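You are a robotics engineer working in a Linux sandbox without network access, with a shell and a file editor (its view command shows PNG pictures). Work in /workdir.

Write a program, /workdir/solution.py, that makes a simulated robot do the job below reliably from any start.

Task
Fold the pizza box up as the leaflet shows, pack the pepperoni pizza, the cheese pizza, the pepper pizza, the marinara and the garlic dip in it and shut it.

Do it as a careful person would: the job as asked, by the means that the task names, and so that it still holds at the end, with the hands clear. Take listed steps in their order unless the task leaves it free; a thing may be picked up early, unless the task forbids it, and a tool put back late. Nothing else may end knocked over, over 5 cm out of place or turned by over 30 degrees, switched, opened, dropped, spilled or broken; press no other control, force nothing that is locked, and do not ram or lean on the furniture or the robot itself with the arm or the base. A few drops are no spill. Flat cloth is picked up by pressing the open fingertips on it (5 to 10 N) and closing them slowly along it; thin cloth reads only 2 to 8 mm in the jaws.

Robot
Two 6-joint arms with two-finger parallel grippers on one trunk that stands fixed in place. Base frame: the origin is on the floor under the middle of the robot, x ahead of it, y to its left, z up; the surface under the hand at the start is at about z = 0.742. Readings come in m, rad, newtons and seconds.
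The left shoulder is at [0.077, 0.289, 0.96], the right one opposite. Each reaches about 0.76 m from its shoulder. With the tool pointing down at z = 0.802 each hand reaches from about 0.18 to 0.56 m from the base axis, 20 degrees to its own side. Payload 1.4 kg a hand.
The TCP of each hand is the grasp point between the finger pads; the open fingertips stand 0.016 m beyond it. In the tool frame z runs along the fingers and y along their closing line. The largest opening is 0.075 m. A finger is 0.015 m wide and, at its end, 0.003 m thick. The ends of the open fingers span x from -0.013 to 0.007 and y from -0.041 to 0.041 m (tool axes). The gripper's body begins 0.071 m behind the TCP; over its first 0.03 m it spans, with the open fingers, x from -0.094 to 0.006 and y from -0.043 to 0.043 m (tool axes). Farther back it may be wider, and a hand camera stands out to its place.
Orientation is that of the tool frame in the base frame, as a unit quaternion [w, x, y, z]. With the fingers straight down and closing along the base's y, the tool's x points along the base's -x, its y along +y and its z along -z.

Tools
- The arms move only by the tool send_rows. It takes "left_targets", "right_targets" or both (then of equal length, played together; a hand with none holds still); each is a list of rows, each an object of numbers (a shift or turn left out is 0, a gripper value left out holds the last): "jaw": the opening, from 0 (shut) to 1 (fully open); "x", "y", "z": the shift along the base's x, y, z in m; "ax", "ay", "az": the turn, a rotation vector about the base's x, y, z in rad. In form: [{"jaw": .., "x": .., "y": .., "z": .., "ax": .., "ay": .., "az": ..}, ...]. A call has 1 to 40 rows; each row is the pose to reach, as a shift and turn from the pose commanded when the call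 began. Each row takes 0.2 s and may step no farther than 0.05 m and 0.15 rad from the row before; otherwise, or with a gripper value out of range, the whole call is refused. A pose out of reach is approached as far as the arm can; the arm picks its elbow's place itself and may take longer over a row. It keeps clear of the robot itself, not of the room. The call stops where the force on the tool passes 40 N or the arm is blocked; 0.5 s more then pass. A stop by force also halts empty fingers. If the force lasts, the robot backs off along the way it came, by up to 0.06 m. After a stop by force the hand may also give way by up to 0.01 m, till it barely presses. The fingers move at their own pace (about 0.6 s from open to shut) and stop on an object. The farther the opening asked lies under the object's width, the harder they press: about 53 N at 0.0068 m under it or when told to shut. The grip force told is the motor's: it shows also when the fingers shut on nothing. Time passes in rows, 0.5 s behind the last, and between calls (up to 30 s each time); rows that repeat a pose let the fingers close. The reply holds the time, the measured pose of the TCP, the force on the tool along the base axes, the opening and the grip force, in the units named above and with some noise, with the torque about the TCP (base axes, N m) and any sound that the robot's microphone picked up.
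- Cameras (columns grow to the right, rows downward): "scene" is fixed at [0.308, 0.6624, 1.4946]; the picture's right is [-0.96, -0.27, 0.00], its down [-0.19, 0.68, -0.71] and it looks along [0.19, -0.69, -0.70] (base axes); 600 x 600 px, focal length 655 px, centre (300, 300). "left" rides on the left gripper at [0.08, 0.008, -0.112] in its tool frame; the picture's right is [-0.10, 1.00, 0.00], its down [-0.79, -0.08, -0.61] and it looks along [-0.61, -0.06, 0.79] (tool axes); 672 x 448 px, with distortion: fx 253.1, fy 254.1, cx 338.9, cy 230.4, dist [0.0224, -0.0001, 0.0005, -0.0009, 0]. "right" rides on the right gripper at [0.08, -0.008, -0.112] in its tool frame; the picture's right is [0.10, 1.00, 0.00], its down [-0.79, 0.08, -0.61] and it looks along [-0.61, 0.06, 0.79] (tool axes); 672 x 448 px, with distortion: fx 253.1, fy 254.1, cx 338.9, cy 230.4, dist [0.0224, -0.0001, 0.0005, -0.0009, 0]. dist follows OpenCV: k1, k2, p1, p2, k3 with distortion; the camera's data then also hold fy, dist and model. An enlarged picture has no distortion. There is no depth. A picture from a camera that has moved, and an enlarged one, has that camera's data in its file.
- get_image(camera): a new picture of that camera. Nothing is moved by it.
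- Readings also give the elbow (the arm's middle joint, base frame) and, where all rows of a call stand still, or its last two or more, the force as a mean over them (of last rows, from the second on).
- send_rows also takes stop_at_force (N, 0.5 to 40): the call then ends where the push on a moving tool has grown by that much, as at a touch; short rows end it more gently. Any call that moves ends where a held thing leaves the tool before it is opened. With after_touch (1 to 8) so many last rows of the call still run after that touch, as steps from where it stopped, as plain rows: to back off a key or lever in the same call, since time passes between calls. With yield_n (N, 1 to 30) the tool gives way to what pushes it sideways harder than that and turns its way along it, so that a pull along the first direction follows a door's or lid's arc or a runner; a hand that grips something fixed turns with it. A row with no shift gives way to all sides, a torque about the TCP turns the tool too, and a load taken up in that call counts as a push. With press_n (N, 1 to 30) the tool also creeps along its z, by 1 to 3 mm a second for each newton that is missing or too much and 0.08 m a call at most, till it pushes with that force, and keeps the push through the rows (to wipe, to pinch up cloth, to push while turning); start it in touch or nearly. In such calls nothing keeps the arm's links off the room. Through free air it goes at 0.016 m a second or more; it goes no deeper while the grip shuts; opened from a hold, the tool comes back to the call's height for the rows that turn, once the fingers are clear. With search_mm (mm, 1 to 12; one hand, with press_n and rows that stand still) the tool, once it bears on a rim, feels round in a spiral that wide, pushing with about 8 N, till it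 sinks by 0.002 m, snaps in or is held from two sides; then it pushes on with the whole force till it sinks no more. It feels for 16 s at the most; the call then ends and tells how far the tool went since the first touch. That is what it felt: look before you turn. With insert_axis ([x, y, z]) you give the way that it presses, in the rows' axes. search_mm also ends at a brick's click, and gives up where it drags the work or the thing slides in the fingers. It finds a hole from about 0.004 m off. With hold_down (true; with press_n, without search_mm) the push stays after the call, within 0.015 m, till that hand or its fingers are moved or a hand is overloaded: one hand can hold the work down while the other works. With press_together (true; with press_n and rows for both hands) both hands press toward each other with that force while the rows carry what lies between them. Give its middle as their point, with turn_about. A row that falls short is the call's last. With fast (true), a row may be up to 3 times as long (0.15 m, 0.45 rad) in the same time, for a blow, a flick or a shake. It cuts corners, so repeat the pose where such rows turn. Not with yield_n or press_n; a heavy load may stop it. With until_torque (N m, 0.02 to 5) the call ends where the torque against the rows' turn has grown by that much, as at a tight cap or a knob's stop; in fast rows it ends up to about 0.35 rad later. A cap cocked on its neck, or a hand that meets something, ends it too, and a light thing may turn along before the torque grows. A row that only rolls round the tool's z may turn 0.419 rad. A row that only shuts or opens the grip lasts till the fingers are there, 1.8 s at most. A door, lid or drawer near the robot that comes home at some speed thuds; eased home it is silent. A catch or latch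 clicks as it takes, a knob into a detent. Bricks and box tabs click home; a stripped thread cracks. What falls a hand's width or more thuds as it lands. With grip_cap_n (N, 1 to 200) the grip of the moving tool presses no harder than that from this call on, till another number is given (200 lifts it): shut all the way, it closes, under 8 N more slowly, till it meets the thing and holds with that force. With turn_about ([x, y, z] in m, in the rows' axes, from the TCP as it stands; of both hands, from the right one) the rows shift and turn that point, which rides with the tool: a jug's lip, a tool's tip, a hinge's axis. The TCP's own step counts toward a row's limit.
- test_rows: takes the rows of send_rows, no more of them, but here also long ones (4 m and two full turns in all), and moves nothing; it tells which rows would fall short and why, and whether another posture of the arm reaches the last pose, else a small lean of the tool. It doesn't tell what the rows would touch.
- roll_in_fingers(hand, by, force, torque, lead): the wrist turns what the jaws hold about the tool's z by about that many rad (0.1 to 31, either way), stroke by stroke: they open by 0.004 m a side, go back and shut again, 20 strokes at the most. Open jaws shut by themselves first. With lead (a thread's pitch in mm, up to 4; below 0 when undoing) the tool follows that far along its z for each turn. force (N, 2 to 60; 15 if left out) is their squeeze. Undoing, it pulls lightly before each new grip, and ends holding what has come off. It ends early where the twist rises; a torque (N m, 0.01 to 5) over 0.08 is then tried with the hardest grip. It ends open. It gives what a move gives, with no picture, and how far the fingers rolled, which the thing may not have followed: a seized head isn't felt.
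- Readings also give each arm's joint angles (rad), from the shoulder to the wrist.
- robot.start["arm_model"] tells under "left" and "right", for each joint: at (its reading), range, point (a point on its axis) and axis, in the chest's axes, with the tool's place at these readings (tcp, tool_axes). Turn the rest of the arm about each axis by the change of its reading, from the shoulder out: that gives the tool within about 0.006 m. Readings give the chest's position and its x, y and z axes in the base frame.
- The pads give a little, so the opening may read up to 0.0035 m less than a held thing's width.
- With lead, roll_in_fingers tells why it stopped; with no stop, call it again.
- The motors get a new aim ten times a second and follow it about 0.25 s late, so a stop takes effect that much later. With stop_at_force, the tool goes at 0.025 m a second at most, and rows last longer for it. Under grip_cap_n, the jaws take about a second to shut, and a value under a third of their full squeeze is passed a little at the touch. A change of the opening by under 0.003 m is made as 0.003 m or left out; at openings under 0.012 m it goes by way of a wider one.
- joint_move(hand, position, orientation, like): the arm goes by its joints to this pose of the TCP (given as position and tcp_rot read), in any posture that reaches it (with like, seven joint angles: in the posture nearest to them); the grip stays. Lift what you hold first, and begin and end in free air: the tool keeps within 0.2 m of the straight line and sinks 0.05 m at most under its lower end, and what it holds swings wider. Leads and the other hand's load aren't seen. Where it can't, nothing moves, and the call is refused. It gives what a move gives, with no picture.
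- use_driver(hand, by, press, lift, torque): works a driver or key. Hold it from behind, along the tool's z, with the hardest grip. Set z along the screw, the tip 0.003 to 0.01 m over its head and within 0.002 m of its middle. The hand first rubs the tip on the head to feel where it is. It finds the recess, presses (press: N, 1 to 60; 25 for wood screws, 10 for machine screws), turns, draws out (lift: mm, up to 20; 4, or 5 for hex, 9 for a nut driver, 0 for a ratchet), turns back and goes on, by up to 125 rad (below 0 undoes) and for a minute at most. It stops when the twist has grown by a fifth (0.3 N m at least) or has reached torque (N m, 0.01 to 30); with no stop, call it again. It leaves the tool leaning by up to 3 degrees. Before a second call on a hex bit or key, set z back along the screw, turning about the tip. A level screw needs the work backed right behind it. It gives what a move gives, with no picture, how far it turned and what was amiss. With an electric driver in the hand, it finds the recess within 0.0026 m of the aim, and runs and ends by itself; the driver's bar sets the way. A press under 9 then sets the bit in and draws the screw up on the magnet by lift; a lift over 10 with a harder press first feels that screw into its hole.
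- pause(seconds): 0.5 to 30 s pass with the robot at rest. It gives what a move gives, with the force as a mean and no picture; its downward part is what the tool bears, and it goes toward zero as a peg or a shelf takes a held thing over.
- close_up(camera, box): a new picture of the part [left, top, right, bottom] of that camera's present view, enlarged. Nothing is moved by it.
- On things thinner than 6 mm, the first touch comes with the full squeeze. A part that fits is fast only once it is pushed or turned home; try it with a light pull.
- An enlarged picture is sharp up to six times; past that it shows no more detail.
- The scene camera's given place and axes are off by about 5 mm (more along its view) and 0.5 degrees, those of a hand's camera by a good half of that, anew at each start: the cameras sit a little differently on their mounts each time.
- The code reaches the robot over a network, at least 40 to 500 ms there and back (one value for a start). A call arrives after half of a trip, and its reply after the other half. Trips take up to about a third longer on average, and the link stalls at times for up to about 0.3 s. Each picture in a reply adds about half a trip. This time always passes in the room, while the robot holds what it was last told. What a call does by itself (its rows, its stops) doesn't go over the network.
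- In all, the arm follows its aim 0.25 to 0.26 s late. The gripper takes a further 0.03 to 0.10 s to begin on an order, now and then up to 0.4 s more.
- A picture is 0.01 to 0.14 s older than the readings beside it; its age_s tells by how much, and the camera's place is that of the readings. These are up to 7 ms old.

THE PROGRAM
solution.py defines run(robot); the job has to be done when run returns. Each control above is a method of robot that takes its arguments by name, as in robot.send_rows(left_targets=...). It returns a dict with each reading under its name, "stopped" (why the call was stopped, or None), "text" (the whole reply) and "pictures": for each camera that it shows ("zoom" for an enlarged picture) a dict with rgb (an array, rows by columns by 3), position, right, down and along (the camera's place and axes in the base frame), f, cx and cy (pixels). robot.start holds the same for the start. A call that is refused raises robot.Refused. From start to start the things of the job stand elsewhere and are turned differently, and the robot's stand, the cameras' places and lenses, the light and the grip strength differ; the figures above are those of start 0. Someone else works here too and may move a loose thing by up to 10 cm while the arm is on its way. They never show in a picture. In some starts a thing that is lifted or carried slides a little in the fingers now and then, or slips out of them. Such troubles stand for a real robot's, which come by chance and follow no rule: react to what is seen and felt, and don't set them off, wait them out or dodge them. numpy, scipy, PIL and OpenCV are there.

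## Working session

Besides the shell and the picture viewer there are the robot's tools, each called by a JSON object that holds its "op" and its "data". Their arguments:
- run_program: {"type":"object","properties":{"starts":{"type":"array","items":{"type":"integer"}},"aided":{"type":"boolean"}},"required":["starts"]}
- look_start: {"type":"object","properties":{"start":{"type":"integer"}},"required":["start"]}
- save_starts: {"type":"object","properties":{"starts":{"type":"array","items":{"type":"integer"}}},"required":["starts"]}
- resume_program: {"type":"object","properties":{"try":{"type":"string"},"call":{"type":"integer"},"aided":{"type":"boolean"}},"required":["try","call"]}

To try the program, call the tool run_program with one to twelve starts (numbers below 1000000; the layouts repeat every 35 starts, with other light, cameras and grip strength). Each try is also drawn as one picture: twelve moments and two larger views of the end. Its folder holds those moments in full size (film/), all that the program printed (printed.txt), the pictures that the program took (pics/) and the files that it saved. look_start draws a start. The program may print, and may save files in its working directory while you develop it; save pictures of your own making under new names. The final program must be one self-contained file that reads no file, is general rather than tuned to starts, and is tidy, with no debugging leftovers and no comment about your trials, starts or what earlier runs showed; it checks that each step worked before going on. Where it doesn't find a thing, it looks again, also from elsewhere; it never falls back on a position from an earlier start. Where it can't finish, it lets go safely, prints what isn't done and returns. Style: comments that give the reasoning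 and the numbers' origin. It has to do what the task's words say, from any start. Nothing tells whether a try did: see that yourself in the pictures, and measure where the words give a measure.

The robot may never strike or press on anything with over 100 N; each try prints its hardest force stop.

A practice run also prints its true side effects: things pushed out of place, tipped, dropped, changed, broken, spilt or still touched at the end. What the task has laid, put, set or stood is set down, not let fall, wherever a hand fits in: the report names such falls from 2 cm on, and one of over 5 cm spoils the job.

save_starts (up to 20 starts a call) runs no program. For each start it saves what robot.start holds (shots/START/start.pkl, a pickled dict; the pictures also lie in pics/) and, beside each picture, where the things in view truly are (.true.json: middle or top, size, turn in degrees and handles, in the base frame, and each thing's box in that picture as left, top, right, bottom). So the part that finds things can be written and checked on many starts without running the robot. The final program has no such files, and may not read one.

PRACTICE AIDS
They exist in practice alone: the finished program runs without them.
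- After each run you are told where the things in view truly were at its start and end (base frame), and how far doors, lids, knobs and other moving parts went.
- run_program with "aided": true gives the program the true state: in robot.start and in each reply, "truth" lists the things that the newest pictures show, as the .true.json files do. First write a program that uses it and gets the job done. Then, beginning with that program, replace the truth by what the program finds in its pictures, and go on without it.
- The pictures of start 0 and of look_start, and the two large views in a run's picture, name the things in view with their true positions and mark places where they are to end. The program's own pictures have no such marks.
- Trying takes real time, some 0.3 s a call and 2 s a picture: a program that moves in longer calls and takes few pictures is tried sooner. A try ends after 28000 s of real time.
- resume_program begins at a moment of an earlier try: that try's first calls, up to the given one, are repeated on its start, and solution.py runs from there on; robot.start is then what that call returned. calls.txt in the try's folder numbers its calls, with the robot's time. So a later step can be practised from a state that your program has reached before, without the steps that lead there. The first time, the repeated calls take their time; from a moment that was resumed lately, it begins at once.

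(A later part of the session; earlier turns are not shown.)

```bash
cd /workdir && cat src/08_motion.py
```

```text
# ---------------------------------------------------------------------------------------------
# Moving. The joints are springs with friction, so the command has to lead the wanted path by
# the friction's dead band, and a push is made by leading it farther still.
# ---------------------------------------------------------------------------------------------

OPEN = 75.0
DOWN = np.diag([-1.0, 1.0, -1.0])    # fingers down, closing along y, camera toward the robot
DEAD_BAND = np.radians([0.26, 0.62, 0.56, 0.37, 0.3, 0.41])    # lag of each joint in free moves
STIFFNESS = np.array([80.0, 80, 80, 10, 10, 10])               # N m per rad
LONGEST_LEAD = np.radians(21)    # a joint that lags by 30 degrees counts as blocked
OTHER = {"left": "right", "right": "left"}
# Spots of the blank where one hand may pin it to the table while the other one works.
ON_BASE = mirrored([(-25, 35), (5, 30), (30, 35)])
BY_BACK_WALL = mirrored([(20, 35), (35, 25)])
ON_RIDGE = mirrored([(-129, 76)])
ANYWHERE = mirrored([(-150, 70), (-105, 75), (0, 30), (105, 70), (170, 105), (235, 105)])

# One pose on a path: the tool's true pose, the opening, the fingertips' push (N) and twist (N m),
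# whether the jaws squeeze what holds them that far apart, and the crease angles that differ by then.
NO_PUSH = np.zeros(6)
Step = namedtuple("Step", "tool gap push squeeze folds", defaults=[NO_PUSH, False, {}])


def fingers_at(frame, point, rotation=np.eye(3), gap=0.0, push=(0, 0, 0), **more):
    """The step that has the middle of the fingertips at a point of a frame, turned from straight down."""
    return Step(frame @ pose(point, rotation @ DOWN) @ pose(-TIP), gap, np.r_[frame[:3, :3] @ push, 0, 0, 0], **more)


def leaning(bearing, lean):
    """The turn that swings the fingertips from straight down toward a bearing."""
    return rz(bearing) @ ry(-lean) @ rz(-bearing)


def drawn_back(step, distance):
    return step._replace(tool=step.tool @ pose((0, 0, -distance)), push=NO_PUSH)


def raised(step, height):
    return step._replace(tool=pose((0, 0, height)) @ step.tool, push=NO_PUSH)


def bearing_on(step, point, force):
    """The step with a push and twist that amount to this force at a point of what is held."""
    return step._replace(push=np.r_[force, np.cross(point - apply(step.tool, TIP), force) / 1000])


def blend(first, last, share):
    return last._replace(tool=between(first.tool, last.tool, share), gap=first.gap + share * (last.gap - first.gap),
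                         push=first.push + share * (last.push - first.push))


def rows_between(first, last, speed):
    """How many rows of 0.2 s it takes; a radian counts as 200 mm and a newton as 2 mm."""
    way = max(np.linalg.norm(last.tool[:3, 3] - first.tool[:3, 3]), abs(last.gap - first.gap) / 2,
              200 * np.linalg.norm(rotvec(last.tool[:3, :3] @ first.tool[:3, :3].T)),
              2 * np.linalg.norm(last.push - first.push))
    return max(1, int(np.ceil(way / min(0.2 * speed, 28))))


class Trouble(Exception):
    """A step of the job didn't work."""


class Arm:
    """Turns paths of the true tool into the rows of one hand."""

    def __init__(self, hand, belief):
        self.hand, self.belief, self.chain = hand, belief, belief.chains[hand]
        self.step = Step(belief.tool(hand), belief.gap(hand))
        self.take_over()

    def take_over(self):
        """Go on from where the arm is."""
        self.command = read_pose(self.belief.reading, self.hand)
        self.joints = self.belief.joints(self.hand)
        self.heading = np.zeros(6)    # from -1 to 1: the way that each joint last went
        self.step = self.step._replace(tool=self.belief.tool(self.hand), push=NO_PUSH)

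    def aimed(self):
        """The present step, with the tool where the newest calibration puts it."""
        return self.step._replace(tool=self.belief.tool_at(self.hand, self.joints), folds={})

    def advance(self, step):
        """The pose to command for the next step."""
        joints = self.belief.joints_for(self.hand, step.tool)
        self.heading = np.clip(self.heading + (joints - self.joints) / np.radians(0.15), -1, 1)
        self.joints, self.step = joints, step
        tool, points, axes = self.chain.forward(joints)
        torque = np.cross(axes, apply(tool, TIP) - points) @ step.push[:3] / 1000 + axes @ step.push[3:]
        lead = torque / STIFFNESS
        lead /= max(1, np.abs(lead).max() / LONGEST_LEAD)
        return self.chain.forward(self.chain.within(joints + self.heading * DEAD_BAND + lead))[0]

    def error(self):
        """From the joints to where they should be."""
        return self.joints - self.belief.joints(self.hand)

    def amend(self, share):
        """The robot doesn't tell its command, and changes it where a row falls short: infer it from the error."""
        self.command = self.chain.forward(self.chain.solve(self.command) - share * self.error())[0]

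    def lag(self):
        """From the fingertips to where they should be."""
        return apply(self.step.tool, TIP) - apply(self.belief.tool(self.hand), TIP)

    def push_for(self, shift):
        """The push that bends the arm by this much at the fingertips."""
        tool, points, axes = self.chain.forward(self.joints)
        levers = np.cross(axes, apply(tool, TIP) - points)
        return np.linalg.solve(levers.T / STIFFNESS @ levers / 1000 + 0.5 * np.eye(3), shift)

    def rows(self, steps):
        origin, rows = self.command, []
        for step in steps:
            target = self.advance(step)
            size = max(np.linalg.norm(target[:3, 3] - self.command[:3, 3]) / 49,    # a row's limits
                       np.linalg.norm(rotvec(target[:3, :3] @ self.command[:3, :3].T)) / 0.148)
            self.command = between(self.command, target, 1 / max(size, 1))
            values = np.r_[(self.command[:3, 3] - origin[:3, 3]) / 1000, rotvec(self.command[:3, :3] @ origin[:3, :3].T),
                           0 if step.squeeze else np.clip(step.gap / OPEN, 0, 1)]
            rows.append(dict(zip(("x", "y", "z", "ax", "ay", "az", "jaw"), values.tolist())))
        return rows


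class Planner:
    """Rates the paths of one hand by the room that they leave."""

    # The robot refuses to bring a hand nearer to its trunk than this.
    TRUNK = staticmethod(distance_to([(np.eye(4), block((-200, -450, 0), (168, 450, 868)))]
                                     + [(pose((60, y, 0)), block((-85, -85, 0), (85, 85, 1020))) for y in (300, -300)]))

    def __init__(self, cell, hand, touching=(), other_joints=(None,)):
        self.belief, self.hand, self.chain = cell.belief, hand, cell.belief.chains[hand]
        self.other = distance_to([part for joints in other_joints for part in self.belief.arm_solids(OTHER[hand], joints)])
        self.clutter = distance_to(cell.clutter)
        self.apart = np.array([name not in touching for name in PANELS])
        self.boxes, self.postures = {}, {}

    def joints(self, step):
        key = step.tool.tobytes()
        if key not in self.postures:
            self.postures[key] = self.belief.joints_for(self.hand, step.tool)
        return self.postures[key]

    def card(self, folds):
        """The distance to the panels that are not to be touched, and the points of their edges."""
        key = tuple((name, np.asarray(value).tobytes()) for name, value in folds.items())
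        if key not in self.boxes:
            solids = itertools.compress(zip(self.belief.panels(folds).values(), PANEL_SOLIDS), self.apart)
            self.boxes[key] = distance_to(list(solids)), self.belief.edges(folds)[self.apart[EDGE_PANEL]]
        return self.boxes[key]

    def cost(self, step, wanted=5.0):
        """0 where there is room on all sides; it grows with the square of what is lacking."""
        joints = self.joints(step)
        local = hand_points(step.gap)
        points = apply(step.tool, local)
        _, _, elbow, wrist, motor, _ = self.chain.forward(joints)[1]
        links = np.r_[np.linspace(elbow, wrist, 6), [motor]]
        robot = min(self.TRUNK(points), self.TRUNK(links) - 45, self.other(points) - 15, self.other(links) - 60)
        to_panels, edges = self.card(step.folds)
        card = min(to_panels(points), to_panels(links) - 45, distance_to(hand_solids(step.tool, step.gap))(edges))
        table = points[local[:, 2] < -10, 2].min() - self.belief["box"][2]
        shortfalls = (wanted - card, wanted - table, (15 - robot) / 5, 3 * (2 - robot), (wanted - self.clutter(points)) / 4)
        return np.sum(np.maximum(shortfalls, 0) ** 2)

    def best(self, options, wanted=5.0, gather=max):
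        """Of (dislike, steps, result), the least sum of dislike and the steps' cost, and its result."""
        ranked = []
        for dislike, steps, result in options:
            room = np.inf
            for step in (steps[0], *steps[:0:-1]):
                if room > 1.5:
                    room = min(room, self.chain.room(self.joints(step)))
            if room > 1.5:
                ranked.append((dislike + max(8 - room, 0) ** 2 / 4, steps, result))
        least, chosen = np.inf, None
        for dislike, steps, result in sorted(ranked, key=lambda entry: entry[0]):
            worst = 0
            for step in steps:
                if dislike + worst < least:
                    worst = gather((worst, self.cost(step, wanted)))
            if dislike + worst < least:
                least, chosen = dislike + worst, result
        return least, chosen


class Cell:
    """The robot with what it knows of the table."""

    TABLE_GUESS = 742.0    # from the task; the true height is found by the cameras
    TOO_TIGHT = 100.0      # the cost of a path that cuts 5 mm into the card

    def __init__(self, robot):
        self.robot = robot
        self.belief = Belief(robot.start, {hand: Chain(robot.start, hand) for hand in HANDS})
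        self.belief.state[self.belief.part["box"][:3]] = 380, 0, self.TABLE_GUESS    # the middle of the arms' reach
        self.arms = {hand: Arm(hand, self.belief) for hand in HANDS}
        self.scene = View("scene", robot.start["pictures"]["scene"])
        self.clicks = 0
        self.lane = None    # the blank's first pose: the strip of table along it is known to be clear

    @property
    def clutter(self):
        """Beside the lane lie other things, none taller than the box's walls."""
        return [(self.lane, block((-300, y, -50), (500, y + 500, height))) for y, height in ((165, 30), (-655, 50))]

    def call(self, control, **arguments):
        reply = self.belief.reading = getattr(self.robot, control)(**arguments)
        self.clicks += " ".join(re.findall(r"heard:.*", reply["text"])).count("click")
        return reply

    def move(self, hand, steps, speed=120, rest=0, **options):
        """Take a hand through a list of steps at about this speed (mm/s), then rest so many rows."""
        arm, fine = self.arms[hand], []
        for first, last in zip([arm.aimed(), *steps], steps):
            count = rows_between(first, last, speed)
            fine += [blend(first, last, (row + 1) / count) for row in range(count)]
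        fine += fine[-1:] * rest
        if min(arm.chain.room(self.belief.joints_for(hand, step.tool)) for step in fine) < -3:
            raise Trouble(f"a path is out of the {hand} arm's reach")
        while fine:
            rows = arm.rows(fine[:40])
            reply = self.call("send_rows", **{hand + "_targets": rows}, **options)
            done = len(rows)
            if reply["stopped"]:
                arm.take_over()
                row = re.search(r"row (\d+)", reply["stopped"])
                # Card that turns between the jaws lets them close, which the robot takes for a loss.
                if not (row and "left the tool" in reply["stopped"]):
                    raise Trouble(reply["stopped"])
                done = max(1, int(row[1]))
            elif f"row {done}:" in reply["text"]:
                arm.amend(1)
            fine = fine[done:]

    def settle(self, hand, steps, speed=60):
        """Go to each of these steps in free air as exactly as the joints' friction allows."""
        arm = self.arms[hand]
        for step in steps:
            self.move(hand, [step], speed, rest=1)
            for _ in range(4):
                askew = rotvec(step.tool[:3, :3] @ self.belief.tool(hand)[:3, :3].T)
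                if np.linalg.norm(arm.lag()) < 2.5 and np.linalg.norm(askew) < np.radians(0.7):
                    break
                arm.amend(0.6)
                self.move(hand, [step], rest=1)

    def work(self, hand, steps, stride=6, most=12, **options):
        """Go through steps against an unknown resistance, adding the push that the lag calls for."""
        arm, extra = self.arms[hand], np.zeros(6)
        for first, last in zip([arm.aimed(), *steps], steps):
            count = int(np.ceil(np.linalg.norm(last.tool[:3, 3] - first.tool[:3, 3]) / stride + 0.1))
            for row in range(count):
                step = blend(first, last, (row + 1) / count)
                for _ in range(3):
                    self.move(hand, [step._replace(push=step.push + extra)], speed=50, **options)
                    extra[:3] += 0.7 * arm.push_for(arm.lag())
                    extra *= most / max(np.linalg.norm(extra), most)
                    if np.linalg.norm(arm.lag()) < 4:
                        break
            show(self,hand,f'work {arm.step.push[:3]}')

    def go(self, hand, goal):
        """Take a hand through free air, along its joints, leaning the arm back as far as is needed."""
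        arm, belief = self.arms[hand], self.belief
        first, last = arm.joints, belief.joints_for(hand, goal.tool)
        options = []
        for lift, spread in itertools.product((0, 6, 12, 20, 30, 42), (0, 20)):
            swerve = np.radians([-spread, -lift, 0, 0, 0, 0])
            corners = [first, first + swerve * (0, 1, 1, 1, 1, 1), (first + last) / 2 + swerve,
                       last + swerve * (0, 1, 1, 1, 1, 1), last]
            path = [joints for a, b in zip(corners, corners[1:])
                    for joints in np.linspace(a, b, 1 + int(np.ceil(np.linalg.norm((b - a) * (2, 2, 2, 1, 1, 1)) / 0.1)))[1:]]
            steps = [goal._replace(tool=belief.tool_at(hand, joints), folds={}) for joints in path[:-1]] + [goal]
            options.append((0.1 * (lift + spread), steps, steps[::-3][::-1]))
        _, steps = Planner(self, hand).best(options, wanted=15, gather=sum)
        if steps is None:
            raise Trouble(f"the {hand} arm finds no way")
        self.move(hand, steps, rest=1)
        arm.amend(1 if np.abs(arm.error()).max() > np.radians(1) else 0.3)

    def parking(self, hand):
        side = 1 if hand == "left" else -1
        return fingers_at(np.eye(4), (330, side * 380, self.TABLE_GUESS + 170), ry(-15), gap=40)

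    def lift_off(self, hand):
        step = self.arms[hand].aimed()
        self.move(hand, [raised(step, 0), raised(step, 65)], speed=70)

    def park(self, hand):
        step, goal = self.arms[hand].aimed(), self.parking(hand)
        if step.push.any():    # it holds the box for the other hand, which came last and goes first
            self.park(OTHER[hand])
            self.lift_off(hand)
        if np.linalg.norm(step.tool[:3, 3] - goal.tool[:3, 3]) > 40:
            self.go(hand, goal)

    def pressing(self, spot, rotation):
        """The step that pins the box to the table, with shut fingers on this spot of it."""
        step = fingers_at(self.belief.box, spot, rotation, push=(0, 0, -20))
        height = apply(self.belief.box, spot)[2] + CARD / 2 - apply(step.tool, hand_points(0))[:, 2].min()
        return step._replace(tool=raised(step, height).tool)

    def choose_hold(self, hand, spots, work):
        """The cost and the best way to pin the box down, clear of the steps of the other hand's work."""
        belief, options = self.belief, []
        frames = panel_poses(belief.angles)
        level = [name for name, frame in frames.items()
                 if np.abs(apply(frame, [(x, y, 0) for x, y in PANELS[name][3]])[:, 2]).max() < 6]
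        level += ["front", "top", "inner", "left front ear", "right front ear"] * bool(belief["top"] > 70)
        spots = [apply(frames[name], (*spot, 0)) for spot in spots for name in level if outside(name, np.array(spot)) < 0]
        for spot, bearing, lean, heading in itertools.product(spots, range(-150, 151, 30), (15, 30, 45, 58), (-90, 0, 90, 180)):
            make = partial(self.pressing, spot, rz(bearing) @ ry(-lean) @ rz(heading))
            step = make()
            options.append((lean / 20, [raised(step, 65), *(step._replace(folds=other.folds) for other in work[::3])], make))
        return Planner(self, hand, level, [belief.joints_for(OTHER[hand], step.tool) for step in work[::3]]).best(options, 10)

    def choose(self, options, touching=(), hands=HANDS, held=()):
        """The cost, hand and path that are best, the other hand being parked or holding the box down.

        The options are (dislike, function that makes a path's parts from the present belief),
        in one list for both hands or in a list for each.
        """
        found = []
        for hand in hands:
            paths = [(dislike, sum(make(), []), make) for dislike, make in (options[hand] if hand in options else options)]
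            parked = self.belief.joints_for(OTHER[hand], self.parking(OTHER[hand]).tool)
            cost, make = Planner(self, hand, touching, [parked]).best(paths)
            more, hold = self.choose_hold(OTHER[hand], held, sum(make(), [])) if held and make else (0, None)
            found.append((cost + more, hand, make, hold))
        return min(found, key=lambda entry: entry[0])

    def reach_for(self, options, touching=(), hands=HANDS, held=()):
        """Go to the start of the best path and look. Gives the hand and the function that makes the path."""
        unmoved = False
        for _ in range(4):
            cost, hand, make, hold = self.choose(options, touching, hands, held)
            if cost > self.TOO_TIGHT:
                raise Trouble("no arm can get there")
            note('chose',hand,f'{cost:.1f}',make.func.__name__,brief(make.args[1:]),hold and hold.args[0])
            place, other = self.belief["box"][:2], OTHER[hand]
            self.park(hand if hold else other)
            there = not hold or self.arrive(other, raised(hold(), 65), place, unmoved)
            if hold and there:
                self.move(other, [raised(hold(), 0), hold()], speed=50)
            if there and self.arrive(hand, make()[0][0], place, unmoved):
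                return hand, make
            self.belief.box_may_slide(8)
            self.inspect(hand)
            unmoved = np.linalg.norm(self.belief["box"][:2] - place) < 8
        raise Trouble("the box doesn't stay in its place")

    def arrive(self, hand, step, place, if_unseen):
        """Go to a step near the box, and tell whether the box is still in its place."""
        self.go(hand, step)
        self.belief.box_may_slide(2)
        if not self.belief.see_box(self.picture(hand), 0.6):
            return if_unseen
        return np.linalg.norm(self.belief["box"][:2] - place) < 8

    def check_pinch(self, hand):
        if not 1 < self.belief.gap(hand) < 9:
            raise Trouble(f"the {hand} hand has missed the card")

    def wait(self, seconds):
        while seconds > 0:
            self.call("pause", seconds=float(np.clip(seconds, 0.5, 30)))
            seconds -= 30

    def picture(self, camera):
        return View(camera, self.robot.get_image(camera=camera)["pictures"][camera])

    def close_up(self, point, radius):
        """The scene camera's enlarged picture of a ball round a point."""
        scene = self.scene
        local = apply(inverse(scene.stated), point)
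        half = min(scene.focal[0] * radius / local[2], scene.size[0] / 2)
        middle = np.clip(scene.project(local), half, scene.size - half)
        box = [int(value) for value in (*(middle - half), *(middle + half))]
        return View("scene", self.robot.close_up(camera="scene", box=box)["pictures"]["zoom"])

    def view_of(self, hand, point, distance, heading):
        """A hand camera's picture of a point, from as steeply above as the arm allows."""
        # The point is to show in the half of the picture that the gripper leaves free.
        camera, sight, options = (80, 0, -112), ry(-24)[:, 2], []
        for twist, bearing, lean in itertools.product(range(-90, 91, 30), range(-180, 180, 45), (5, 18, 32, 48)):
            rotation = leaning(bearing, lean) @ rz(twist) @ DOWN
            step = Step(pose(point - rotation @ (distance * sight + camera), rotation), OPEN)
            options.append((6 * np.arccos(-rotation[2] @ sight) + abs(twist - heading) / 20, [step], step))
        _, step = Planner(self, hand).best(options, wanted=20)
        if step is None:
            raise Trouble(f"the {hand} hand finds no place to look from")
        self.go(hand, step)
        return self.picture(hand)

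    def inspect(self, hand):
        """Look at the box from one place after another, till all its creases are known."""
        belief = self.belief
        self.park(OTHER[hand])
        for _ in range(2):
            seen = False
            for heading in (90, 0, -60, 40):
                points = belief.edges({})
                view = self.view_of(hand, (points.min(0) + points.max(0)) / 2, 290, heading)
                seen |= belief.see_box(view) or not seen and find_box(belief, view)
                if seen and not belief.vague():
                    break
            if seen:
                return
            self.park(hand)
            find_box(belief, self.picture("scene"))
        raise Trouble("the box isn't to be found")

    def tip(self, hand, finger=0):
        """Where a fingertip is in the box's frame."""
        tip = TIP + (0, finger * self.belief.gap(hand) / 2, 0)
        return apply(inverse(self.belief.box) @ self.belief.tool(hand), tip)
```

```bash
cd /workdir && cat src/09_fold.py src/10_front.py
```

```text
# ---------------------------------------------------------------------------------------------
# Folding. A crease takes about 0.15 N m. Pushed with a fingertip, that bends the soft arm by
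# centimetres; turned in a pinch, by a degree. So flaps are pinched wherever the wrist allows.
# ---------------------------------------------------------------------------------------------

def survey(cell):
    """Find the blank, and by it the errors of both arms and all cameras."""
    belief = cell.belief
    find_box(belief, cell.scene)
    for hand in HANDS:
        belief.see_fingertips(View(hand, cell.robot.start["pictures"][hand]))
    for hand, s in zip(HANDS, (1, -1)):
        cell.lane = belief.box
        cell.inspect(hand)
        for point, heading in (((-40, s * 80, 0), s * 30), ((90, s * 70, 0), -s * 30), ((60, -s * 70, 0), -s * 60)):
            view = cell.view_of(hand, apply(belief.box, point), 200, heading)
            belief.see_fingertips(view)
            belief.see_box(view)
    cell.lane = belief.box


def prise_path(belief, name, tilt, along, lean, flip, dip):
    """One fingertip pins the blank, the other pad catches a flap's edge, and the hand tips over.

    The outer tip first dips to the table, which is a card's thickness or 2.3 degrees lower. Card slips at
    0.4 of its load, so the arm pushes inward to share the squeeze between the pinning tip and the table.
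    """
    frame, width = belief.box @ crease_frame(name, along), width_of(name)
    gap, spare, force = OPEN - 1, 5, 28
    pin = np.array([0, spare + width - gap, CARD / 2 + 5.5 * sin(abs(lean))])

    def step(angle, span, down=0, inward=0):
        step = fingers_at(frame, pin + rx(angle) @ (0, span / 2, 0), rx(angle) @ ry(lean) @ rz(flip), span)
        return bearing_on(step, apply(frame, pin + (0, 12 * (angle < 0), 0)), frame[:3, :3] @ (0, -inward, -down))

    def gripping(angle, inward):
        span = -pin[1] * cos(angle) + np.sqrt(width ** 2 - (pin[1] * sin(angle)) ** 2)
        return step(angle, span, force, inward)._replace(gap=span - 18)

    over, free = step(-dip, gap), step(tilt, gap)
    lift = [gripping(share * tilt, 6.5 - 2 * share) for share in (0, 0.5, 1)]
    return [raised(over, 25), raised(over, 8)], [over, step(-dip, gap, force)], [gripping(-dip, 8.5)], lift, [free, raised(free, 25)]


def prise(cell, name, places, dip=3.9):
    """Bend a flap that lies flat far enough for a finger to get at its edge."""
    belief = cell.belief
    options = [(abs(along) / 30 + abs(lean), partial(prise_path, belief, name, 27, along, lean, flip, dip))
               for along, lean, flip in itertools.product(places, (0, -12, 12), (0, 180))]
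    hand, make = cell.reach_for(options, touching=(name, PANELS[name][0]))
    near, down, catch, lift, leave = make()
    cell.settle(hand, near[1:])
    cell.move(hand, down, speed=50)
    cell.move(hand, catch, rest=2, grip_cap_n=19);show(cell,hand,'caught')
    cell.move(hand, lift, speed=70)
    cell.wait(20)
    show(cell,hand,'lifted')
    cell.move(hand, leave, speed=80)
    belief.box_may_slide(6)
    belief.assume(name, 25, 10)
    cell.inspect(hand)


Grip = namedtuple("Grip", "along radius slant flip depth skew")


def pinch_step(belief, name, grip, folds, skew=0.0, spare=0.0):
    """The hand on a panel, with the creases at these angles.

    The fingers cross the panel's edge at (along, radius) of its crease's frame and reach that
    depth over it, slanted in its plane from square to the crease. With a skew the panel stands
    across the jaws: its edge on the outer pad, and the inner fingertip on its face.
    """
    frame = (belief.panels(folds)[name] @ crease_frame(name, grip.along)
             @ pose((0, grip.radius, -CARD / 2), rx(skew - 90) @ ry(grip.slant)))
    gap = grip.depth * cos(grip.slant) * np.tan(np.radians(skew)) + CARD / cos(skew)
    return fingers_at(frame, (0, -gap / 2, -grip.depth), rz(grip.flip), min(gap + spare, OPEN),
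                      squeeze=not spare, folds=folds)


def spaced(first, last, spacing=15):
    return np.linspace(first, last, 2 + int(abs(last - first) / spacing))


def fold_path(belief, name, grip, farthest, others, weight_at=None):
    first, final = belief[name], 0.6 * farthest

    def step(angle, skew=0.0):
        step = pinch_step(belief, name, grip, {**others, name: angle}, skew)
        return step if weight_at is None else bearing_on(step, apply(belief.box, weight_at), (0, 0, -4))

    around = pinch_step(belief, name, grip, {}, grip.skew, 18)
    shut = pinch_step(belief, name, grip, {}, grip.skew)
    upright = [step(first + grip.skew - skew, skew) for skew in spaced(grip.skew, 0)[1:]]
    over = [step(angle) for angle in spaced(first + grip.skew, farthest)[1:]]
    back = [step(angle) for angle in spaced(farthest, final)[1:]]
    free = pinch_step(belief, name, grip, {**others, name: final}, spare=30)
    return ([drawn_back(around, grip.depth + 20), around], [shut] + upright, over,
            back + [raised(back[-1], 0), free, drawn_back(free, grip.depth + 20)])


def fold(cell, name, options, enough, grip_force=25, held=()):
    """Pinch a flap and bend it beyond its place. If it went far enough, hold it while the crease sets."""
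    belief = cell.belief
    hand, make = cell.reach_for(options, touching=[name], held=held)
    near, upright, over, leave = make()
    cell.settle(hand, near)
    cell.move(hand, upright[:1], rest=2, grip_cap_n=25)
    cell.move(hand, upright[1:], speed=50, rest=2)
    cell.check_pinch(hand)
    cell.move(hand, over, speed=90, grip_cap_n=grip_force)
    show(cell,hand,'over')
    if over[-1].folds[name] >= enough:
        cell.wait(30)
    cell.move(hand, leave, speed=90)
    belief.box_may_slide(6)
    for crease, angle in leave[-1].folds.items():
        belief.assume(crease, angle, 10 if carries(name, crease) else 3)
    cell.inspect(hand)


def fold_flap(cell, name, farthest, places, others):
    belief = cell.belief
    for dip in (3.3 if name=='lip' else 4.1,2.7,4.6):
        if belief[name] < 18: prise(cell, name, places, dip)
    overfold(cell, name, farthest, places, others)


def overfold(cell, name, farthest, places, others):
    belief = cell.belief
    depth = np.clip(width_of(name) * sin(belief[name]) - 2, 10, 20)
    options = [(abs(along) / 30 + abs(slant) / 8 + abs(lean) / 8,
                partial(fold_path, belief, name, Grip(along, width_of(name), slant, flip, depth, max(0, 90 - lean - belief[name])), farthest, others))
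               for along, slant, flip, lean in itertools.product(places, (0, -15, 15, -28, 28), (0, 180), (0, 8, -8))]
    fold(cell, name, options, 0, grip_force=40)


def fold_ear(cell, name):
    belief = cell.belief
    wall = PANELS[name][0]
    up = np.sign(crease_frame(name)[1, 0] * crease_frame(name)[1, 3])    # the way along the crease to the top edge
    for _ in range(3):
        if belief[name] > 68:
            return
        options = [(abs(slant) / 8 + less / 3,
                    partial(fold_path, belief, name, Grip(up * 22, 40, up * 90 + slant, flip, 23, 0), 138 - less,
                            {wall: 88}, crease_frame(wall)[:3, 3]))
                   for slant, flip, less in itertools.product((0, -15, 15), (0, 180), (0, 10, 25, 45, 60))
                   if 0.64 * (138 - less) - 13 > belief[name] + 5 or less == 0]
        fold(cell, name, options, 125, grip_force=45, held=ANYWHERE)


def carry_path(belief, wall, grip, stages):
    """Hold the box by a wall and take it through these poses and crease angles."""
    around = pinch_step(belief, wall, grip, {}, spare=20)
    held = [pinch_step(belief, wall, grip, stage) for stage in [{}, *stages]]
    free = pinch_step(belief, wall, grip, stages[-1], spare=20)
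    return [drawn_back(around, grip.depth + 20), around], held, [free, drawn_back(free, grip.depth + 20)]


def place_in_lane(cell, x, yaw=None, left=0):
    """A pose of the box on its first line or to the left of it, with its middle this far ahead of the robot."""
    place = cell.lane @ pose(((x - cell.lane[0, 3]) / cell.lane[0, 0], left, 0))
    return pose((*place[:2, 3], cell.belief["box"][2]), place[:3, :3] if yaw is None else rz(yaw))


def slide_path(belief, wall, grip, goal):
    return carry_path(belief, wall, grip, [{"box": between(belief.box, goal, share)} for share in (0.5, 1)])


def slide_box(cell, *place):
    belief, goal = cell.belief, place_in_lane(cell, *place)
    options = [(abs(along - 40) / 30 + abs(slant) / 15, partial(slide_path, belief, wall, Grip(s * along, WALL, slant, flip, 25, 0), goal))
               for (wall, s), along, slant, flip in itertools.product(zip(HANDS, (1, -1)), (0, -35, 35), (0, -15, 15, -30, 30), (0, 180))]
    hand, make = cell.reach_for(options, touching=HANDS)
    near, held, leave = make()
    cell.move(hand, near, speed=60)
    cell.move(hand, held[:1], rest=2, grip_cap_n=50)
    cell.move(hand, held[1:], speed=80)
    cell.work(hand, held[-1:], most=4)
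    cell.move(hand, leave, speed=80)
    belief.state[belief.part["box"][[0, 1, 5]]] = *goal[:2, 3], np.degrees(rotvec(goal[:3, :3])[2])
    belief.box_may_slide(6)
    cell.inspect(hand)


def tipped(box, crease, angle):
    """The box's pose when it is tipped over one of the base's creases."""
    frame = crease_frame(crease)
    return box @ about(frame[:3, 3], -np.radians(angle) * frame[:3, 0])


def tip_path(belief, wall, grip, crease, farthest):
    first, final = belief[crease], 0.5 * farthest
    stages = [{"box": tipped(belief.box, crease, angle), crease: max(angle, first)} for angle in spaced(0, farthest)[1:]]
    stages += [{"box": tipped(belief.box, crease, angle), crease: max(angle, final)} for angle in spaced(farthest, 0)[1:]]
    return carry_path(belief, wall, grip, stages)


def tip_box(cell, crease, farthest, hold=0):
    """Tip the box by a side wall, so that the table bends the panels beyond a crease."""
    belief = cell.belief
    options = [(abs(along) / 30 + abs(slant) / 15 + less,
                partial(tip_path, belief, wall, Grip(along, WALL, slant, flip, 28, 0), crease, farthest - less))
               for wall, along, slant, flip, less in itertools.product(HANDS, (0, -35, 35), (0, -15, 15, -30, 30, -48, 48), (0, 180), (0, 10, 20))]
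    hand, make = cell.reach_for(options, touching=HANDS)
    near, held, leave = make()
    cell.move(hand, near, speed=60)
    cell.move(hand, held[:1], rest=2, grip_cap_n=50)
    n=len(held)//2+1
    cell.move(hand, held[1:n], speed=80);show(cell,hand,'tipped');snap(cell,r=250)
    cell.wait(hold)
    cell.move(hand, held[n:] + leave, speed=80)
    belief.box_may_slide(8)
    belief.assume(crease, leave[-1].folds[crease], 10)
    cell.inspect(hand)


def hook_inner_wall(cell):
    belief = cell.belief
    skew = 90 - belief["front"] - belief["top"] - belief["inner"]
    options = [(abs(along) / 15 + abs(slant) / 10 + less / 4,
                partial(fold_path, belief, "inner", Grip(along, width_of("inner"), slant, flip, 17 / cos(slant), skew), 95 - less, {"front": belief["front"]}))
               for along, slant, flip, less in itertools.product((0, -15, 15), (0, -15, 15, -28, 28), (0, 180), (0, 10, 20))]
    fold(cell, "inner", options, 180)


Poise = namedtuple("Poise", "along lean slant flip")


def push_step(belief, name, poise, folds, width, overlap, gap, force):
    """The outer finger, or both when shut, behind a panel and reaching so far in from its edge."""
    panel = belief.panels(folds)[name] @ crease_frame(name, poise.along)
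    rotation = (belief.box @ crease_frame(name))[:3, :3] @ rx(poise.lean)
    _, radial, inward = panel[:3, :3].T
    _, outward, up = rotation.T
    # A panel that overhangs the fingertip bears on the finger with its edge.
    point = apply(panel, (0, width, -CARD / 2)) - overlap * (up if up @ inward > 0 else radial)
    frame = pose(point + outward * (-gap / 2 if gap else 3), rotation)
    step = fingers_at(frame, (0, 0, 0), ry(poise.slant) @ rz(poise.flip), gap, folds=folds)
    sunk = belief["box"][2] - CARD / 2 - apply(step.tool, hand_points(gap))[:, 2].min()
    # Part of the push goes toward the crease, so that a slip takes the finger away from the edge.
    return raised(step, max(sunk, 0))._replace(push=np.r_[force * (inward - 0.5 * radial), 0, 0, 0])


def drawn_out(belief, name, step, distance):
    """The step moved level, away from a crease of the flat blank."""
    return step._replace(tool=pose(distance * (belief.box @ crease_frame(name))[:3, 1]) @ step.tool, push=NO_PUSH)


def double_path(belief, name, poise, farthest, others):
    final = {**others, name: farthest}
    stages = [{crease: belief[crease] + share * (angle - belief[crease]) for crease, angle in final.items()}
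              for share in np.linspace(0, 1, 7)]
    over = [push_step(belief, name, poise, folds, width_of(name), 16, 0, 3) for folds in stages]
    behind = drawn_out(belief, name, over[0], 12)
    press = bearing_on(over[-1], apply(over[-1].tool, TIP), (0, 0, -6))
    return [raised(behind, 35), behind], over, [press], [raised(step, 6) for step in over[:2:-1]] + [raised(over[3], 45)]


def double_over(cell, name, poises, others):
    """Push a standing flap right over onto its neighbour, so that it rests beyond the square."""
    belief = cell.belief
    options = [(abs(poise.along) / 15 + abs(poise.slant) / 10 + abs(poise.lean + 10) / 10,
                partial(double_path, belief, name, poise, 162, others)) for poise in poises]
    hand, make = cell.reach_for(options, [name, PANELS[name][0], *others], held=ANYWHERE)
    near, over, press, leave = make()
    cell.move(hand, near, speed=60)
    cell.work(hand, over, stride=9)
    cell.move(hand, press, rest=2);show(cell,hand,'doubled')
    cell.wait(30);show(cell,hand,'held')
    cell.move(hand, leave, speed=80)
    belief.box_may_slide(4)
    belief.assume(name, 95, 10)
    for crease in others:
        belief.assume(crease, 4, 4)
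    cell.inspect(hand)


def roll_path(belief, poise):
    ridge = width_of("front") + width_of("top")

    def lifting(angle, lean, gap=OPEN - 1):
        return push_step(belief, "front", poise._replace(lean=lean), {"front": angle}, ridge, 14, gap, 4)

    def pressing(angles, lean, force, **more):
        """The finger on the lid's side presses the inner wall down; the other one backs the front wall."""
        folds = dict(zip(("front", "top", "inner"), angles))
        panels = panel_poses({**belief.angles, **folds})
        point = apply(panels["inner"], (-132.5 - 35, poise.along, -CARD / 2))
        corners = apply(panels["top"], [(-125.8, poise.along, -CARD / 2), (-132.5, poise.along, -CARD / 2)])
        across = ry(lean)[:, 0]
        gap = ((point - corners) @ across).max()
        return fingers_at(belief.box, point - across * gap / 2, ry(lean) @ rx(-poise.slant) @ rz(90 + poise.flip), gap,
                          (0, 0, -force), folds=folds, **more)

    rise = [lifting(angle, poise.lean) for angle in spaced(belief["front"], 86)]
    behind = drawn_out(belief, "front", rise[0], 10)
    over = [lifting(87, -26), lifting(87, -26, 42)]
    down = [pressing((85, 10, 106), -8, 4), pressing((87, 10, 120), 0, 4), pressing((89, 20, 126), 0, 4)]
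    shut = pressing((90, 57, 123), 0, 0, squeeze=True)
    return ([drawn_back(behind, 65), behind], rise + over + down,
            [bearing_on(raised(shut, 6), apply(shut.tool, TIP), (0, 0, -12))])


def ridge_path(belief, y, slant, lean):
    step = fingers_at(belief.box, (-70.5, y, WALL + 4), rx(slant) @ ry(lean))
    return ([raised(step, 25), raised(step, 4)],
            [bearing_on(step, apply(step.tool, TIP), belief.box[:3, :3] @ (0.15, 0, -1) * force) for force in (8, 24, 33)])


def lock_front(cell, holder, shut):
    """Press the rolled wall down with the other hand till its tabs click, and tell whether they did."""
    belief, hand, s = cell.belief, OTHER[holder], 1 if holder == "right" else -1
    paths = [(abs(y - 55) / 15 + slant / 10 + lean / 5, partial(ridge_path, belief, s * y, -s * slant, -lean))
             for y, slant, lean in itertools.product((55, 70), (0, 10, 20, 30, 40), (0, 8))]
    cost, make = Planner(cell, hand, ("top", "inner", "front")).best((dislike, make()[0], make) for dislike, make in paths)
    if cost > cell.TOO_TIGHT:
        raise Trouble("no arm can press the front wall down")
    note('ridge',cost,make.args[1:])
    cell.lift_off(hand)
    cell.arrive(hand, make()[0][0], belief["box"][:2], True)
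    near, (touch, firm, hard) = make()
    cell.move(hand, near + [touch], speed=40, rest=2)
    clicks, loose = cell.clicks, raised(shut, 0)._replace(squeeze=False)
    # Squeezing brings the tabs over their slots but also jams them, so the jaws are set to just
    # over three cards' thickness. Should the tabs miss, the jaws work them to and fro.
    for gap, press in ((9.5, firm), (9.5, hard), (4, hard), (10, hard), (4, hard), (16, hard)):
        if cell.clicks < clicks + 2:
            cell.move(holder, [loose._replace(gap=gap)], rest=3)
            cell.move(hand, [press], speed=40, rest=12);show(cell,hand,f'press {gap}')
    cell.move(hand, near[::-1], speed=60)
    return cell.clicks > clicks


def roll_front(cell):
    belief = cell.belief
    options = [(abs(y) / 15 + abs(slant - 38) / 4 + (lean + 24) / 4, partial(roll_path, belief, Poise(y, lean, slant, flip)))
               for y, lean, slant, flip in itertools.product((0, -8, 8), (-24, -16, -8), (30, 38, 45), (0, 180))]
    hand, make = cell.reach_for(options, ("inner", "top", "front"), ["left"], held=ON_BASE)
    near, roll, [shut] = make()
    cell.move(hand, near, speed=60)
    cell.work(hand, roll, stride=10, most=18, grip_cap_n=45)
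    cell.move(hand, [shut], speed=40, rest=10);show(cell,hand,'shut')
    if not 5 < belief.gap(hand) < 16:
        raise Trouble("the front wall hasn't rolled over")
    for name, angle in {**shut.folds, "left front ear": 90, "right front ear": 90, "left": 89, "right": 89}.items():
        belief.assume(name, angle, 1)
    locked = lock_front(cell, hand, shut)
    free = raised(shut, 0)._replace(gap=25 if locked else OPEN - 1, squeeze=False)
    cell.move(hand, [free, drawn_back(free, 65)], speed=60)
    for name, angle in zip(("front", "top", "inner"), (89.5, 82, 97) if locked else (52, 31, 89)):
        belief.assume(name, angle, 0.5 if locked else 5)
    if locked:
        belief.locked = {"front", "top", "inner", "left", "right", "left front ear", "right front ear"}
    cell.inspect(hand)
```

```bash
cd /workdir && cat src/dev.py tools/off.py; grep -n "def \|^class " src/03_arm.py src/05_view.py src/06_belief.py src/07_find.py
```

```text
# ======================= development only =======================
import pickle as _pk, os as _os, time as _time
np.set_printoptions(precision=1,suppress=True,linewidth=220)
_log=open('log.txt','w'); _S={'n':0,'calls':0,'truth':{},'cell':None}
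def note(*a):
    _log.write(' '.join(f'{x:.2f}' if isinstance(x,(float,np.floating)) else str(x) for x in a)+'\n');_log.flush()
_N={'left side':'left','right side':'right','front wall':'front','wall top':'top','inner wall':'inner','back wall':'back','left lid wing':'left flap','right lid wing':'right flap','front flap':'lip','lid flap':'lip'}
def _sh(n): return {'left':'L','right':'R'}.get(n,''.join(w[0] for w in n.split()) if ' ' in n else n)
class Spy:
    def __init__(s,r): s._r=r; s.start=r.start; s.Refused=r.Refused; s._t(r.start)
    def _t(s,r):
        _S['truth']={_N.get(n:=x['name'].replace('pizza box ',''),n):x for x in r.get('truth',[])}
    def __getattr__(s,n):
        def f(**k):
            r=getattr(s._r,n)(**k);_S['calls']+=1;s._t(r)
            for l in r['text'].split('\n'):
                if any(w in l for w in('sound','click','heard','thud','left the','slip','reach','stopped')): note('  TEXT',l)
            return r
        return f
def truth(full=False):
    T=_S['truth'];b=T.get('pizza box')
    now={_sh(k):(f"{v['now']:.0f}" if abs(v['now'])>2.5 else '0') for k,v in sorted(T.items()) if 'now' in v}
    if b: now['box']='(%.0f %.0f %.0f y%.0f t%.0f)'%(*np.array(b['centre'])*1000,b['yaw']+90,b['tilt'])
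    old=_S.setdefault('told',{});out=' '.join(f'{k}={v}' for k,v in now.items() if old.get(k,'0')!=v or(full and v!='0'));old.update(now)
    return 'T '+out if out else ''
def est(b): return f"E {b['box'][[0,1,2,5]]} "+' '.join(f'{_sh(k)}={b[k]:.0f}'+'?'*(k in b.vague()) for k in sorted(CREASES) if abs(b[k])>2.5)
def show(cell,h,t='',finger=0):
    b=cell.belief;a=cell.arms[h];want=apply(inverse(b.box)@a.step.tool,TIP+(0,finger*a.step.gap/2,0));r=b.reading
    note(f"#{_S['calls']} {t} {h[0]} tip",cell.tip(h,finger),'err',cell.tip(h,finger)-want,'rot',np.degrees(rotvec(b.tool(h)[:3,:3]@a.step.tool[:3,:3].T))@b.box[:3,:3],'F',np.array(r[h+'_ft_force']),f"gap {b.gap(h):.1f}/{r[h+'_finger_force']:.0f}",truth())
def tell_fit(self,view):
    _S['q'].append(f'{self.share:.2f}'+','.join(map(_sh,self.doubted[:3])))
    im=view.rgb[...,::-1].copy();l=self.outline(view,np.arange(len(EDGE_POINT)),self.robot_solids(view.camera))
    for p,s in zip(l.pixels,self.support(view,l)): cv2.circle(im,(int(p[0]*8),int(p[1]*8)),7,(255,0,0) if s>.5 else (0,0,255),-1,cv2.LINE_AA,3)
    cv2.imwrite(f"fit_{_S['calls']:03}_{view.camera}.jpg",im)
_see=Belief.see_box
def _see_box(self,view,*a):
    n=f"{_S['calls']:03}_{view.camera}";_S['q']=[]
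    pre=(self.state.copy(),self.covariance.copy(),{k:v for k,v in self.reading.items() if k!='pictures'})
    _pk.dump((pre,{k:v for k,v in view.__dict__.items() if k!='tree'},_S['truth'],{k:v for k,v in _S['start'].items() if k!='pictures'}),open(f'look_{n}.pkl','wb'))
    ok=_see(self,view,*a)
    e,t=errs(self) if ok else "LOST",truth()
    if e or t or len(_S['q'])>1 or self.share<.85: note(f"  look {n} q={'/'.join(_S['q'])}",e,t)
    return ok
Belief.see_box=_see_box
def snap(cell,p=(0,0,20),r=130,cam='scene'):
    v=cell.close_up(apply(cell.belief.box,p),r) if cam=='scene' else cell.picture(cam)
    cv2.imwrite(f"snap_{_S['calls']:03}.jpg",v.rgb[...,::-1]);note('  snap',_S['calls'],truth())
def mark(cell,name):
    cell.belief.reading=cell.robot.pause(seconds=.5)
    d={k:v for k,v in cell.__dict__.items() if k not in('robot','belief','arms','scene')};d['_locked']=cell.belief.locked
    _pk.dump((_S['start'],cell.belief.state,cell.belief.covariance,{h:(a.command,a.joints,a.heading,tuple(a.step)) for h,a in cell.arms.items()},d,_S['calls']),open(f'mark_{name}.pkl','wb'))
    note('MARK',name,'call',_S['calls'],'t',cell.belief.reading['time'])
def begin(robot,saved=None):
    robot=Spy(robot);_S['start']=now=robot.start
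    if saved is None: return Cell(robot)
    robot.start,x,P,arms,d,_S['calls']=_pk.load(open(saved,'rb'));_S['start']=robot.start
    cell=Cell(robot);cell.__dict__.update(d);b=cell.belief;b.state,b.covariance,b.reading=x,P,now;b.locked=d.get('_locked',set())
    for h,a in cell.arms.items(): a.command,a.joints,a.heading,s=arms[h];a.step=Step(*s);a.step=a.step._replace(push=np.r_[a.step.push,0,0,0][:6])
    return cell
def zoomtip(cell,h,box=(270,140,410,233)):
    im=cell.robot.close_up(camera=h,box=list(box))['pictures']['zoom']['rgb'];cv2.imwrite(f"snap_{_S['calls']:03}.jpg",np.asarray(im)[...,::-1])
def brief(a):
    if isinstance(a,dict): return '{'+' '.join(f'{_sh(k)}:{brief(v)}' for k,v in a.items())+'}'
    if isinstance(a,(tuple,list)): return '('+' '.join(map(brief,a))+')'
    if isinstance(a,np.ndarray): return brief(list(a[:3,3] if len(a)==4 and a.ndim>1 else 100*a[:,2] if a.ndim>1 else a))
    return f'{a:.0f}' if isinstance(a,(float,np.floating)) else str(a)[:30]
def guarded(f):
    def run(robot):
        try: f(robot)
        except Exception:
            import traceback;note(traceback.format_exc()[-700:])
    return run
def errs(b):
    T=_S['truth'];out=[f"{_sh(k)}={b[k]:.0f}{'?'*(k in b.vague())}"+(f"({T[k]['now']:.0f})" if k in T else '') for k in CREASES if k in b.vague() or k in T and abs(b[k]-T[k]['now'])>3.5]
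    if 'pizza box' in T:
        t=T['pizza box'];d=b['box'][[0,1,2,5]]-[*np.array(t['centre'])*1000,t['yaw']+90]
        if np.abs(d-_S.get('d',0)).max()>2.5: out.append(f'dbox={d}');_S['d']=d
    elif not T: return est(b)
    return 'E '+' '.join(out) if out else ''
_call=Cell.call;_lags=[]
def _call2(self,control,**k):
    r=_call(self,control,**k)
    for h,a in self.arms.items():
        if h+'_targets' in k or control=='pause': _lags.append((h,_S['calls'],r['time'],a.chain.solve(a.command),a.joints,self.belief.joints(h),a.heading,a.step.push.any() or a.step.squeeze,control))
    _pk.dump(_lags,open('lags.pkl','wb'));return r
Cell.call=_call2
exec(open('/workdir/tools/load.py').read())
import json,copy
def show(*a,**k): pass
_d=open('/workdir/src/dev.py').read();exec(_d[_d.index('def brief'):_d.index('def guarded')]);_sh=str
def snap(*a,**k): pass
class Fake:
    """Ideal kinematics, no physics."""
    class Refused(Exception): pass
    def __init__(s,n):
        s.start=pickle.load(open(f'/workdir/shots/{n}/start.pkl','rb'));s.r={k:v for k,v in s.start.items() if k!='pictures'};s.r['stopped']=None;s.r['text']='';s.t=0
    def send_rows(s,**k):
        s.r=dict(s.r)
        for h in HANDS:
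            rows=k.get(h+'_targets')
            if rows:
                s.t+=.2*len(rows)+.5
                P=read_pose(s.r,h);w=rows[-1]
                s.r[h+'_position']=list(P[:3,3]/1000+[w['x'],w['y'],w['z']])
                x,y,z,q=Rotation.from_matrix(turn([w['ax'],w['ay'],w['az']])@P[:3,:3]).as_quat();s.r[h+'_tcp_rot']=[q,x,y,z]
                s.r[h+'_finger_gap']=max(w['jaw']*.075,.0025 if k.get('grip_cap_n') else .008)
        return s.r
    def pause(s,seconds): s.t+=seconds;return s.r
def true_things(n):
    T={}
    for c in('scene','left','right'):
        for x in json.load(open(f'/workdir/shots/{n}/pics/000_{c}.true.json'))['things']: T[x['name']]=x
    return T
def fake(n,x=None,**angles):
    cell=Cell(Fake(n));b=cell.belief;t=true_things(n)['pizza box']
    b.state[b.part['box']]=[*np.array(t['centre'])*1000,0,0,t['yaw']+90]
    cell.lane=b.box
    if x is not None: b.state[b.part['box'][:3]]=apply(b.box,((x-b['box'][0])/b.box[0,0],0,0))
    for k,v in angles.items(): b.state[b.part[k.replace('_',' ')]]=v
    cell.look=lambda *a:1.0
    return cell
from scipy.spatial import HalfspaceIntersection
from scipy.optimize import linprog
_V={}
def verts(pl):
    k=pl.tobytes()
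    if k not in _V:
        r=linprog([0,0,0,-1],A_ub=np.c_[pl[:,:3],np.ones(len(pl))],b_ub=-pl[:,3],bounds=[(None,None)]*4)
        _V[k]=HalfspaceIntersection(pl,r.x[:3]).intersections
    return _V[k]
def draw(cell,steps={},folds={},zoom=0.55,centre=(380,-50,850),views=('top','side'),size=400):
    """steps: hand -> Step"""
    b=cell.belief;S=[]
    for h,col in(('left',(60,160,60)),('right',(200,90,60))):
        st=steps.get(h) or cell.arms[h].aimed();folds={**folds,**st.folds}
        S+=[(f,p,col) for f,p in hand_solids(st.tool,st.gap)+link_solids(*b.chains[h].forward(b.joints_for(h,st.tool))[1:])]
    S+=[(b.box@f,p,(200,200,200)) for f,p in zip(panel_poses({**b.angles,**folds}).values(),PANEL_SOLIDS)]
    S+=[(np.eye(4),block((0,-400,745),(145,400,865)),(90,90,90))]
    out=[]
    for v in views:
        R={'top':np.array([[1,0,0],[0,-1,0],[0,0,1.]]),'side':np.array([[1,0,0],[0,0,-1],[0,-1,0.]])@b.box[:3,:3].T,'front':np.array([[0,-1,0],[0,0,-1],[-1,0,0.]])@b.box[:3,:3].T}[v]
        im=np.full((size,size,3),255,np.uint8)
        P=[((apply(f,verts(p))-centre)@R.T*zoom+size/2,c) for f,p,c in S]
        for q,c in sorted(P,key=lambda e:e[0][:,2].mean()):
            h=cv2.convexHull(np.int32(q[:,:2]*4));o=im.copy();cv2.fillConvexPoly(o,h,c,cv2.LINE_AA,2);im=cv2.addWeighted(o,.5,im,.5,0);cv2.polylines(im,[h],True,(0,0,0),1,cv2.LINE_AA,2)
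        out.append(im)
    return np.vstack(out)
def mark(*a): pass
def resumed(f='/workdir/m.pkl'):
    start,x,P,arms,d,_=pickle.load(open(f,'rb'))
    r=Fake(0);r.start=start;r.r={k:v for k,v in start.items() if k!='pictures'};r.r['stopped']=None
    cell=Cell(r);cell.__dict__.update(d);b=cell.belief;b.state,b.covariance=x,P;b.locked=d.get('_locked',set())
    for h,a in cell.arms.items():
        a.command,a.joints,a.heading,s=arms[h];a.step=Step(*s);a.step=a.step._replace(push=np.r_[a.step.push,0,0,0][:6])
        r.r[h+'_position']=list(a.command[:3,3]/1000);x_,y,z,q=Rotation.from_matrix(a.command[:3,:3]).as_quat();r.r[h+'_tcp_rot']=[q,x_,y,z]
    b.reading=r.r;cell.look=lambda *a:1.0
    return cell
def why(P,steps):
    out=[]
    for s in steps:
        j=P.belief.joints_for(P.hand,s.tool);pts=apply(s.tool,hand_points(s.gap));_,_,e,w,m,_=P.chain.forward(j)[1];L=np.r_[np.linspace(e,w,6),[m]]
        tp,ed=P.card(s.folds);lim=np.degrees(np.minimum(j-P.chain.limits[:,0],P.chain.limits[:,1]-j));lim[2]=(np.degrees(j[2])-14)/3
        out.append((lim.min(),lim.argmin()+1,min(P.TRUNK(pts),P.TRUNK(L)-45),min(P.other(pts)-15,P.other(L)-60),min(tp(pts),distance_to(hand_solids(s.tool,s.gap))(ed)),P.clutter(pts)))
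    o=np.array(out);k=o.argmin(0)
    return f'room {o[k[0],0]:.0f}(J{o[k[0],1]:.0f}@{k[0]}) '+' '.join(f'{n} {o[k[i],i]:.0f}@{k[i]}' for i,n in((2,'trunk'),(3,'other'),(4,'card'),(5,'clutter')))+f' /{len(steps)}'
_choose=Cell.choose
def _choose2(self,options,touching=(),hands=HANDS,held=False):
    pass
    r=c,h,m,hold=_choose(self,options,touching,hands,held)
    if m:
        if VERB: print('  >',why(Planner(self,h,touching,[self.belief.joints_for(OTHER[h],self.parking(OTHER[h]).tool)]),[s for p in m() for s in p]),f'cost {c:.0f}')
        self.chosen=h,m
    elif VERB:
        for h in hands:
            P=Planner(self,h,touching,[self.belief.joints_for(OTHER[h],self.parking(OTHER[h]).tool)])
            O=options[h] if h in options else options
            R=sorted(((-min(P.chain.room(self.belief.joints_for(h,s.tool)) for p in m() for s in p),i) for i,(d,m) in enumerate(O)))
            for _,i in R[:3]: m=O[i][1];print('  no:',h,brief(m.args[1:]),why(P,[s for p in m() for s in p]))
    return r
Cell.choose=_choose2;VERB=True
def film(cell,hand,steps,k=5,**kw):
    cv2.imwrite('/workdir/v/m.png',np.hstack([draw(cell,{hand:steps[i]},**kw) for i in np.linspace(0,len(steps)-1,k).round().astype(int)]))
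Arm.lag=lambda s:np.zeros(3)

Belief.see_box=lambda s,v,*a:(s.covariance.__imul__(0.01),True)[1]
Belief.see_fingertips=lambda s,v:True
Cell.picture=lambda s,c:None
Cell.check_pinch=lambda s,h:None
Cell.settle=lambda s,h,steps,speed=60:s.move(h,steps,speed)
Arm.amend=lambda s,k:None
src/03_arm.py:8:class Chain:
src/03_arm.py:11:    def __init__(self, start, hand):
src/03_arm.py:24:    def forward(self, joints):
src/03_arm.py:33:    def solve(self, tool):
src/03_arm.py:52:    def within(self, joints):
src/03_arm.py:57:    def room(self, joints):
src/05_view.py:6:class View:
src/05_view.py:11:    def __init__(self, camera, picture):
src/05_view.py:22:    def project(self, points):
src/05_view.py:31:    def within(self, pixels, margin=3):
src/05_view.py:34:    def find_edges(self):
src/05_view.py:55:    def nearest(self, pixels, normals, strong, reach):
src/05_view.py:63:    def fingertip(self, guess):
src/06_belief.py:7:def small_motion(values):
src/06_belief.py:12:def twists(frame):
src/06_belief.py:18:def hinge_twists(points, axes):
src/06_belief.py:22:class Belief:
src/06_belief.py:33:    def __init__(self, start, chains):
src/06_belief.py:44:    def __getitem__(self, name):
src/06_belief.py:48:    def spread(self, name):
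src/06_belief.py:51:    def loosen(self, name, spread):
src/06_belief.py:54:    def assume(self, name, value, spread):
src/06_belief.py:60:    def vague(self):
src/06_belief.py:63:    def box_may_slide(self, distance):
src/06_belief.py:67:    def box(self):
src/06_belief.py:72:    def angles(self):
src/06_belief.py:75:    def panels(self, changes):
src/06_belief.py:80:    def edges(self, changes):
src/06_belief.py:85:    def joints(self, hand):
src/06_belief.py:88:    def gap(self, hand):
src/06_belief.py:91:    def offsets(self, hand, joints):
src/06_belief.py:97:    def foot(self, hand):
src/06_belief.py:102:    def tool_at(self, hand, joints):
src/06_belief.py:106:    def joints_for(self, hand, tool):
src/06_belief.py:110:    def tool(self, hand):
src/06_belief.py:113:    def camera(self, view):
src/06_belief.py:127:    def mount(self, view):
src/06_belief.py:130:    def measure(self, slopes, errors, spread):
src/06_belief.py:136:    def see_fingertips(self, view):
src/06_belief.py:152:    def arm_solids(self, hand, joints=None):
src/06_belief.py:157:    def robot_solids(self, camera):
src/06_belief.py:164:    def outline(self, view, index, solids=None):
src/06_belief.py:197:    def edge_slopes(self, view, line):
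src/06_belief.py:211:    def support(self, view, line, blur=1.5):
src/06_belief.py:216:    def evidence(self, view, line, blur=1.5):
src/06_belief.py:220:    def sweep(self, view, names, solids):
src/06_belief.py:231:    def refine(self, view, edges, prior, stiffness, solids):
src/06_belief.py:246:    def fit(self, view, solids):
src/06_belief.py:291:    def row_of(self, name):
src/06_belief.py:294:    def see_box(self, view, least=0.75):
src/07_find.py:6:def from_above(belief, view, xs, ys, height):
src/07_find.py:21:def find_box(belief, view):
```

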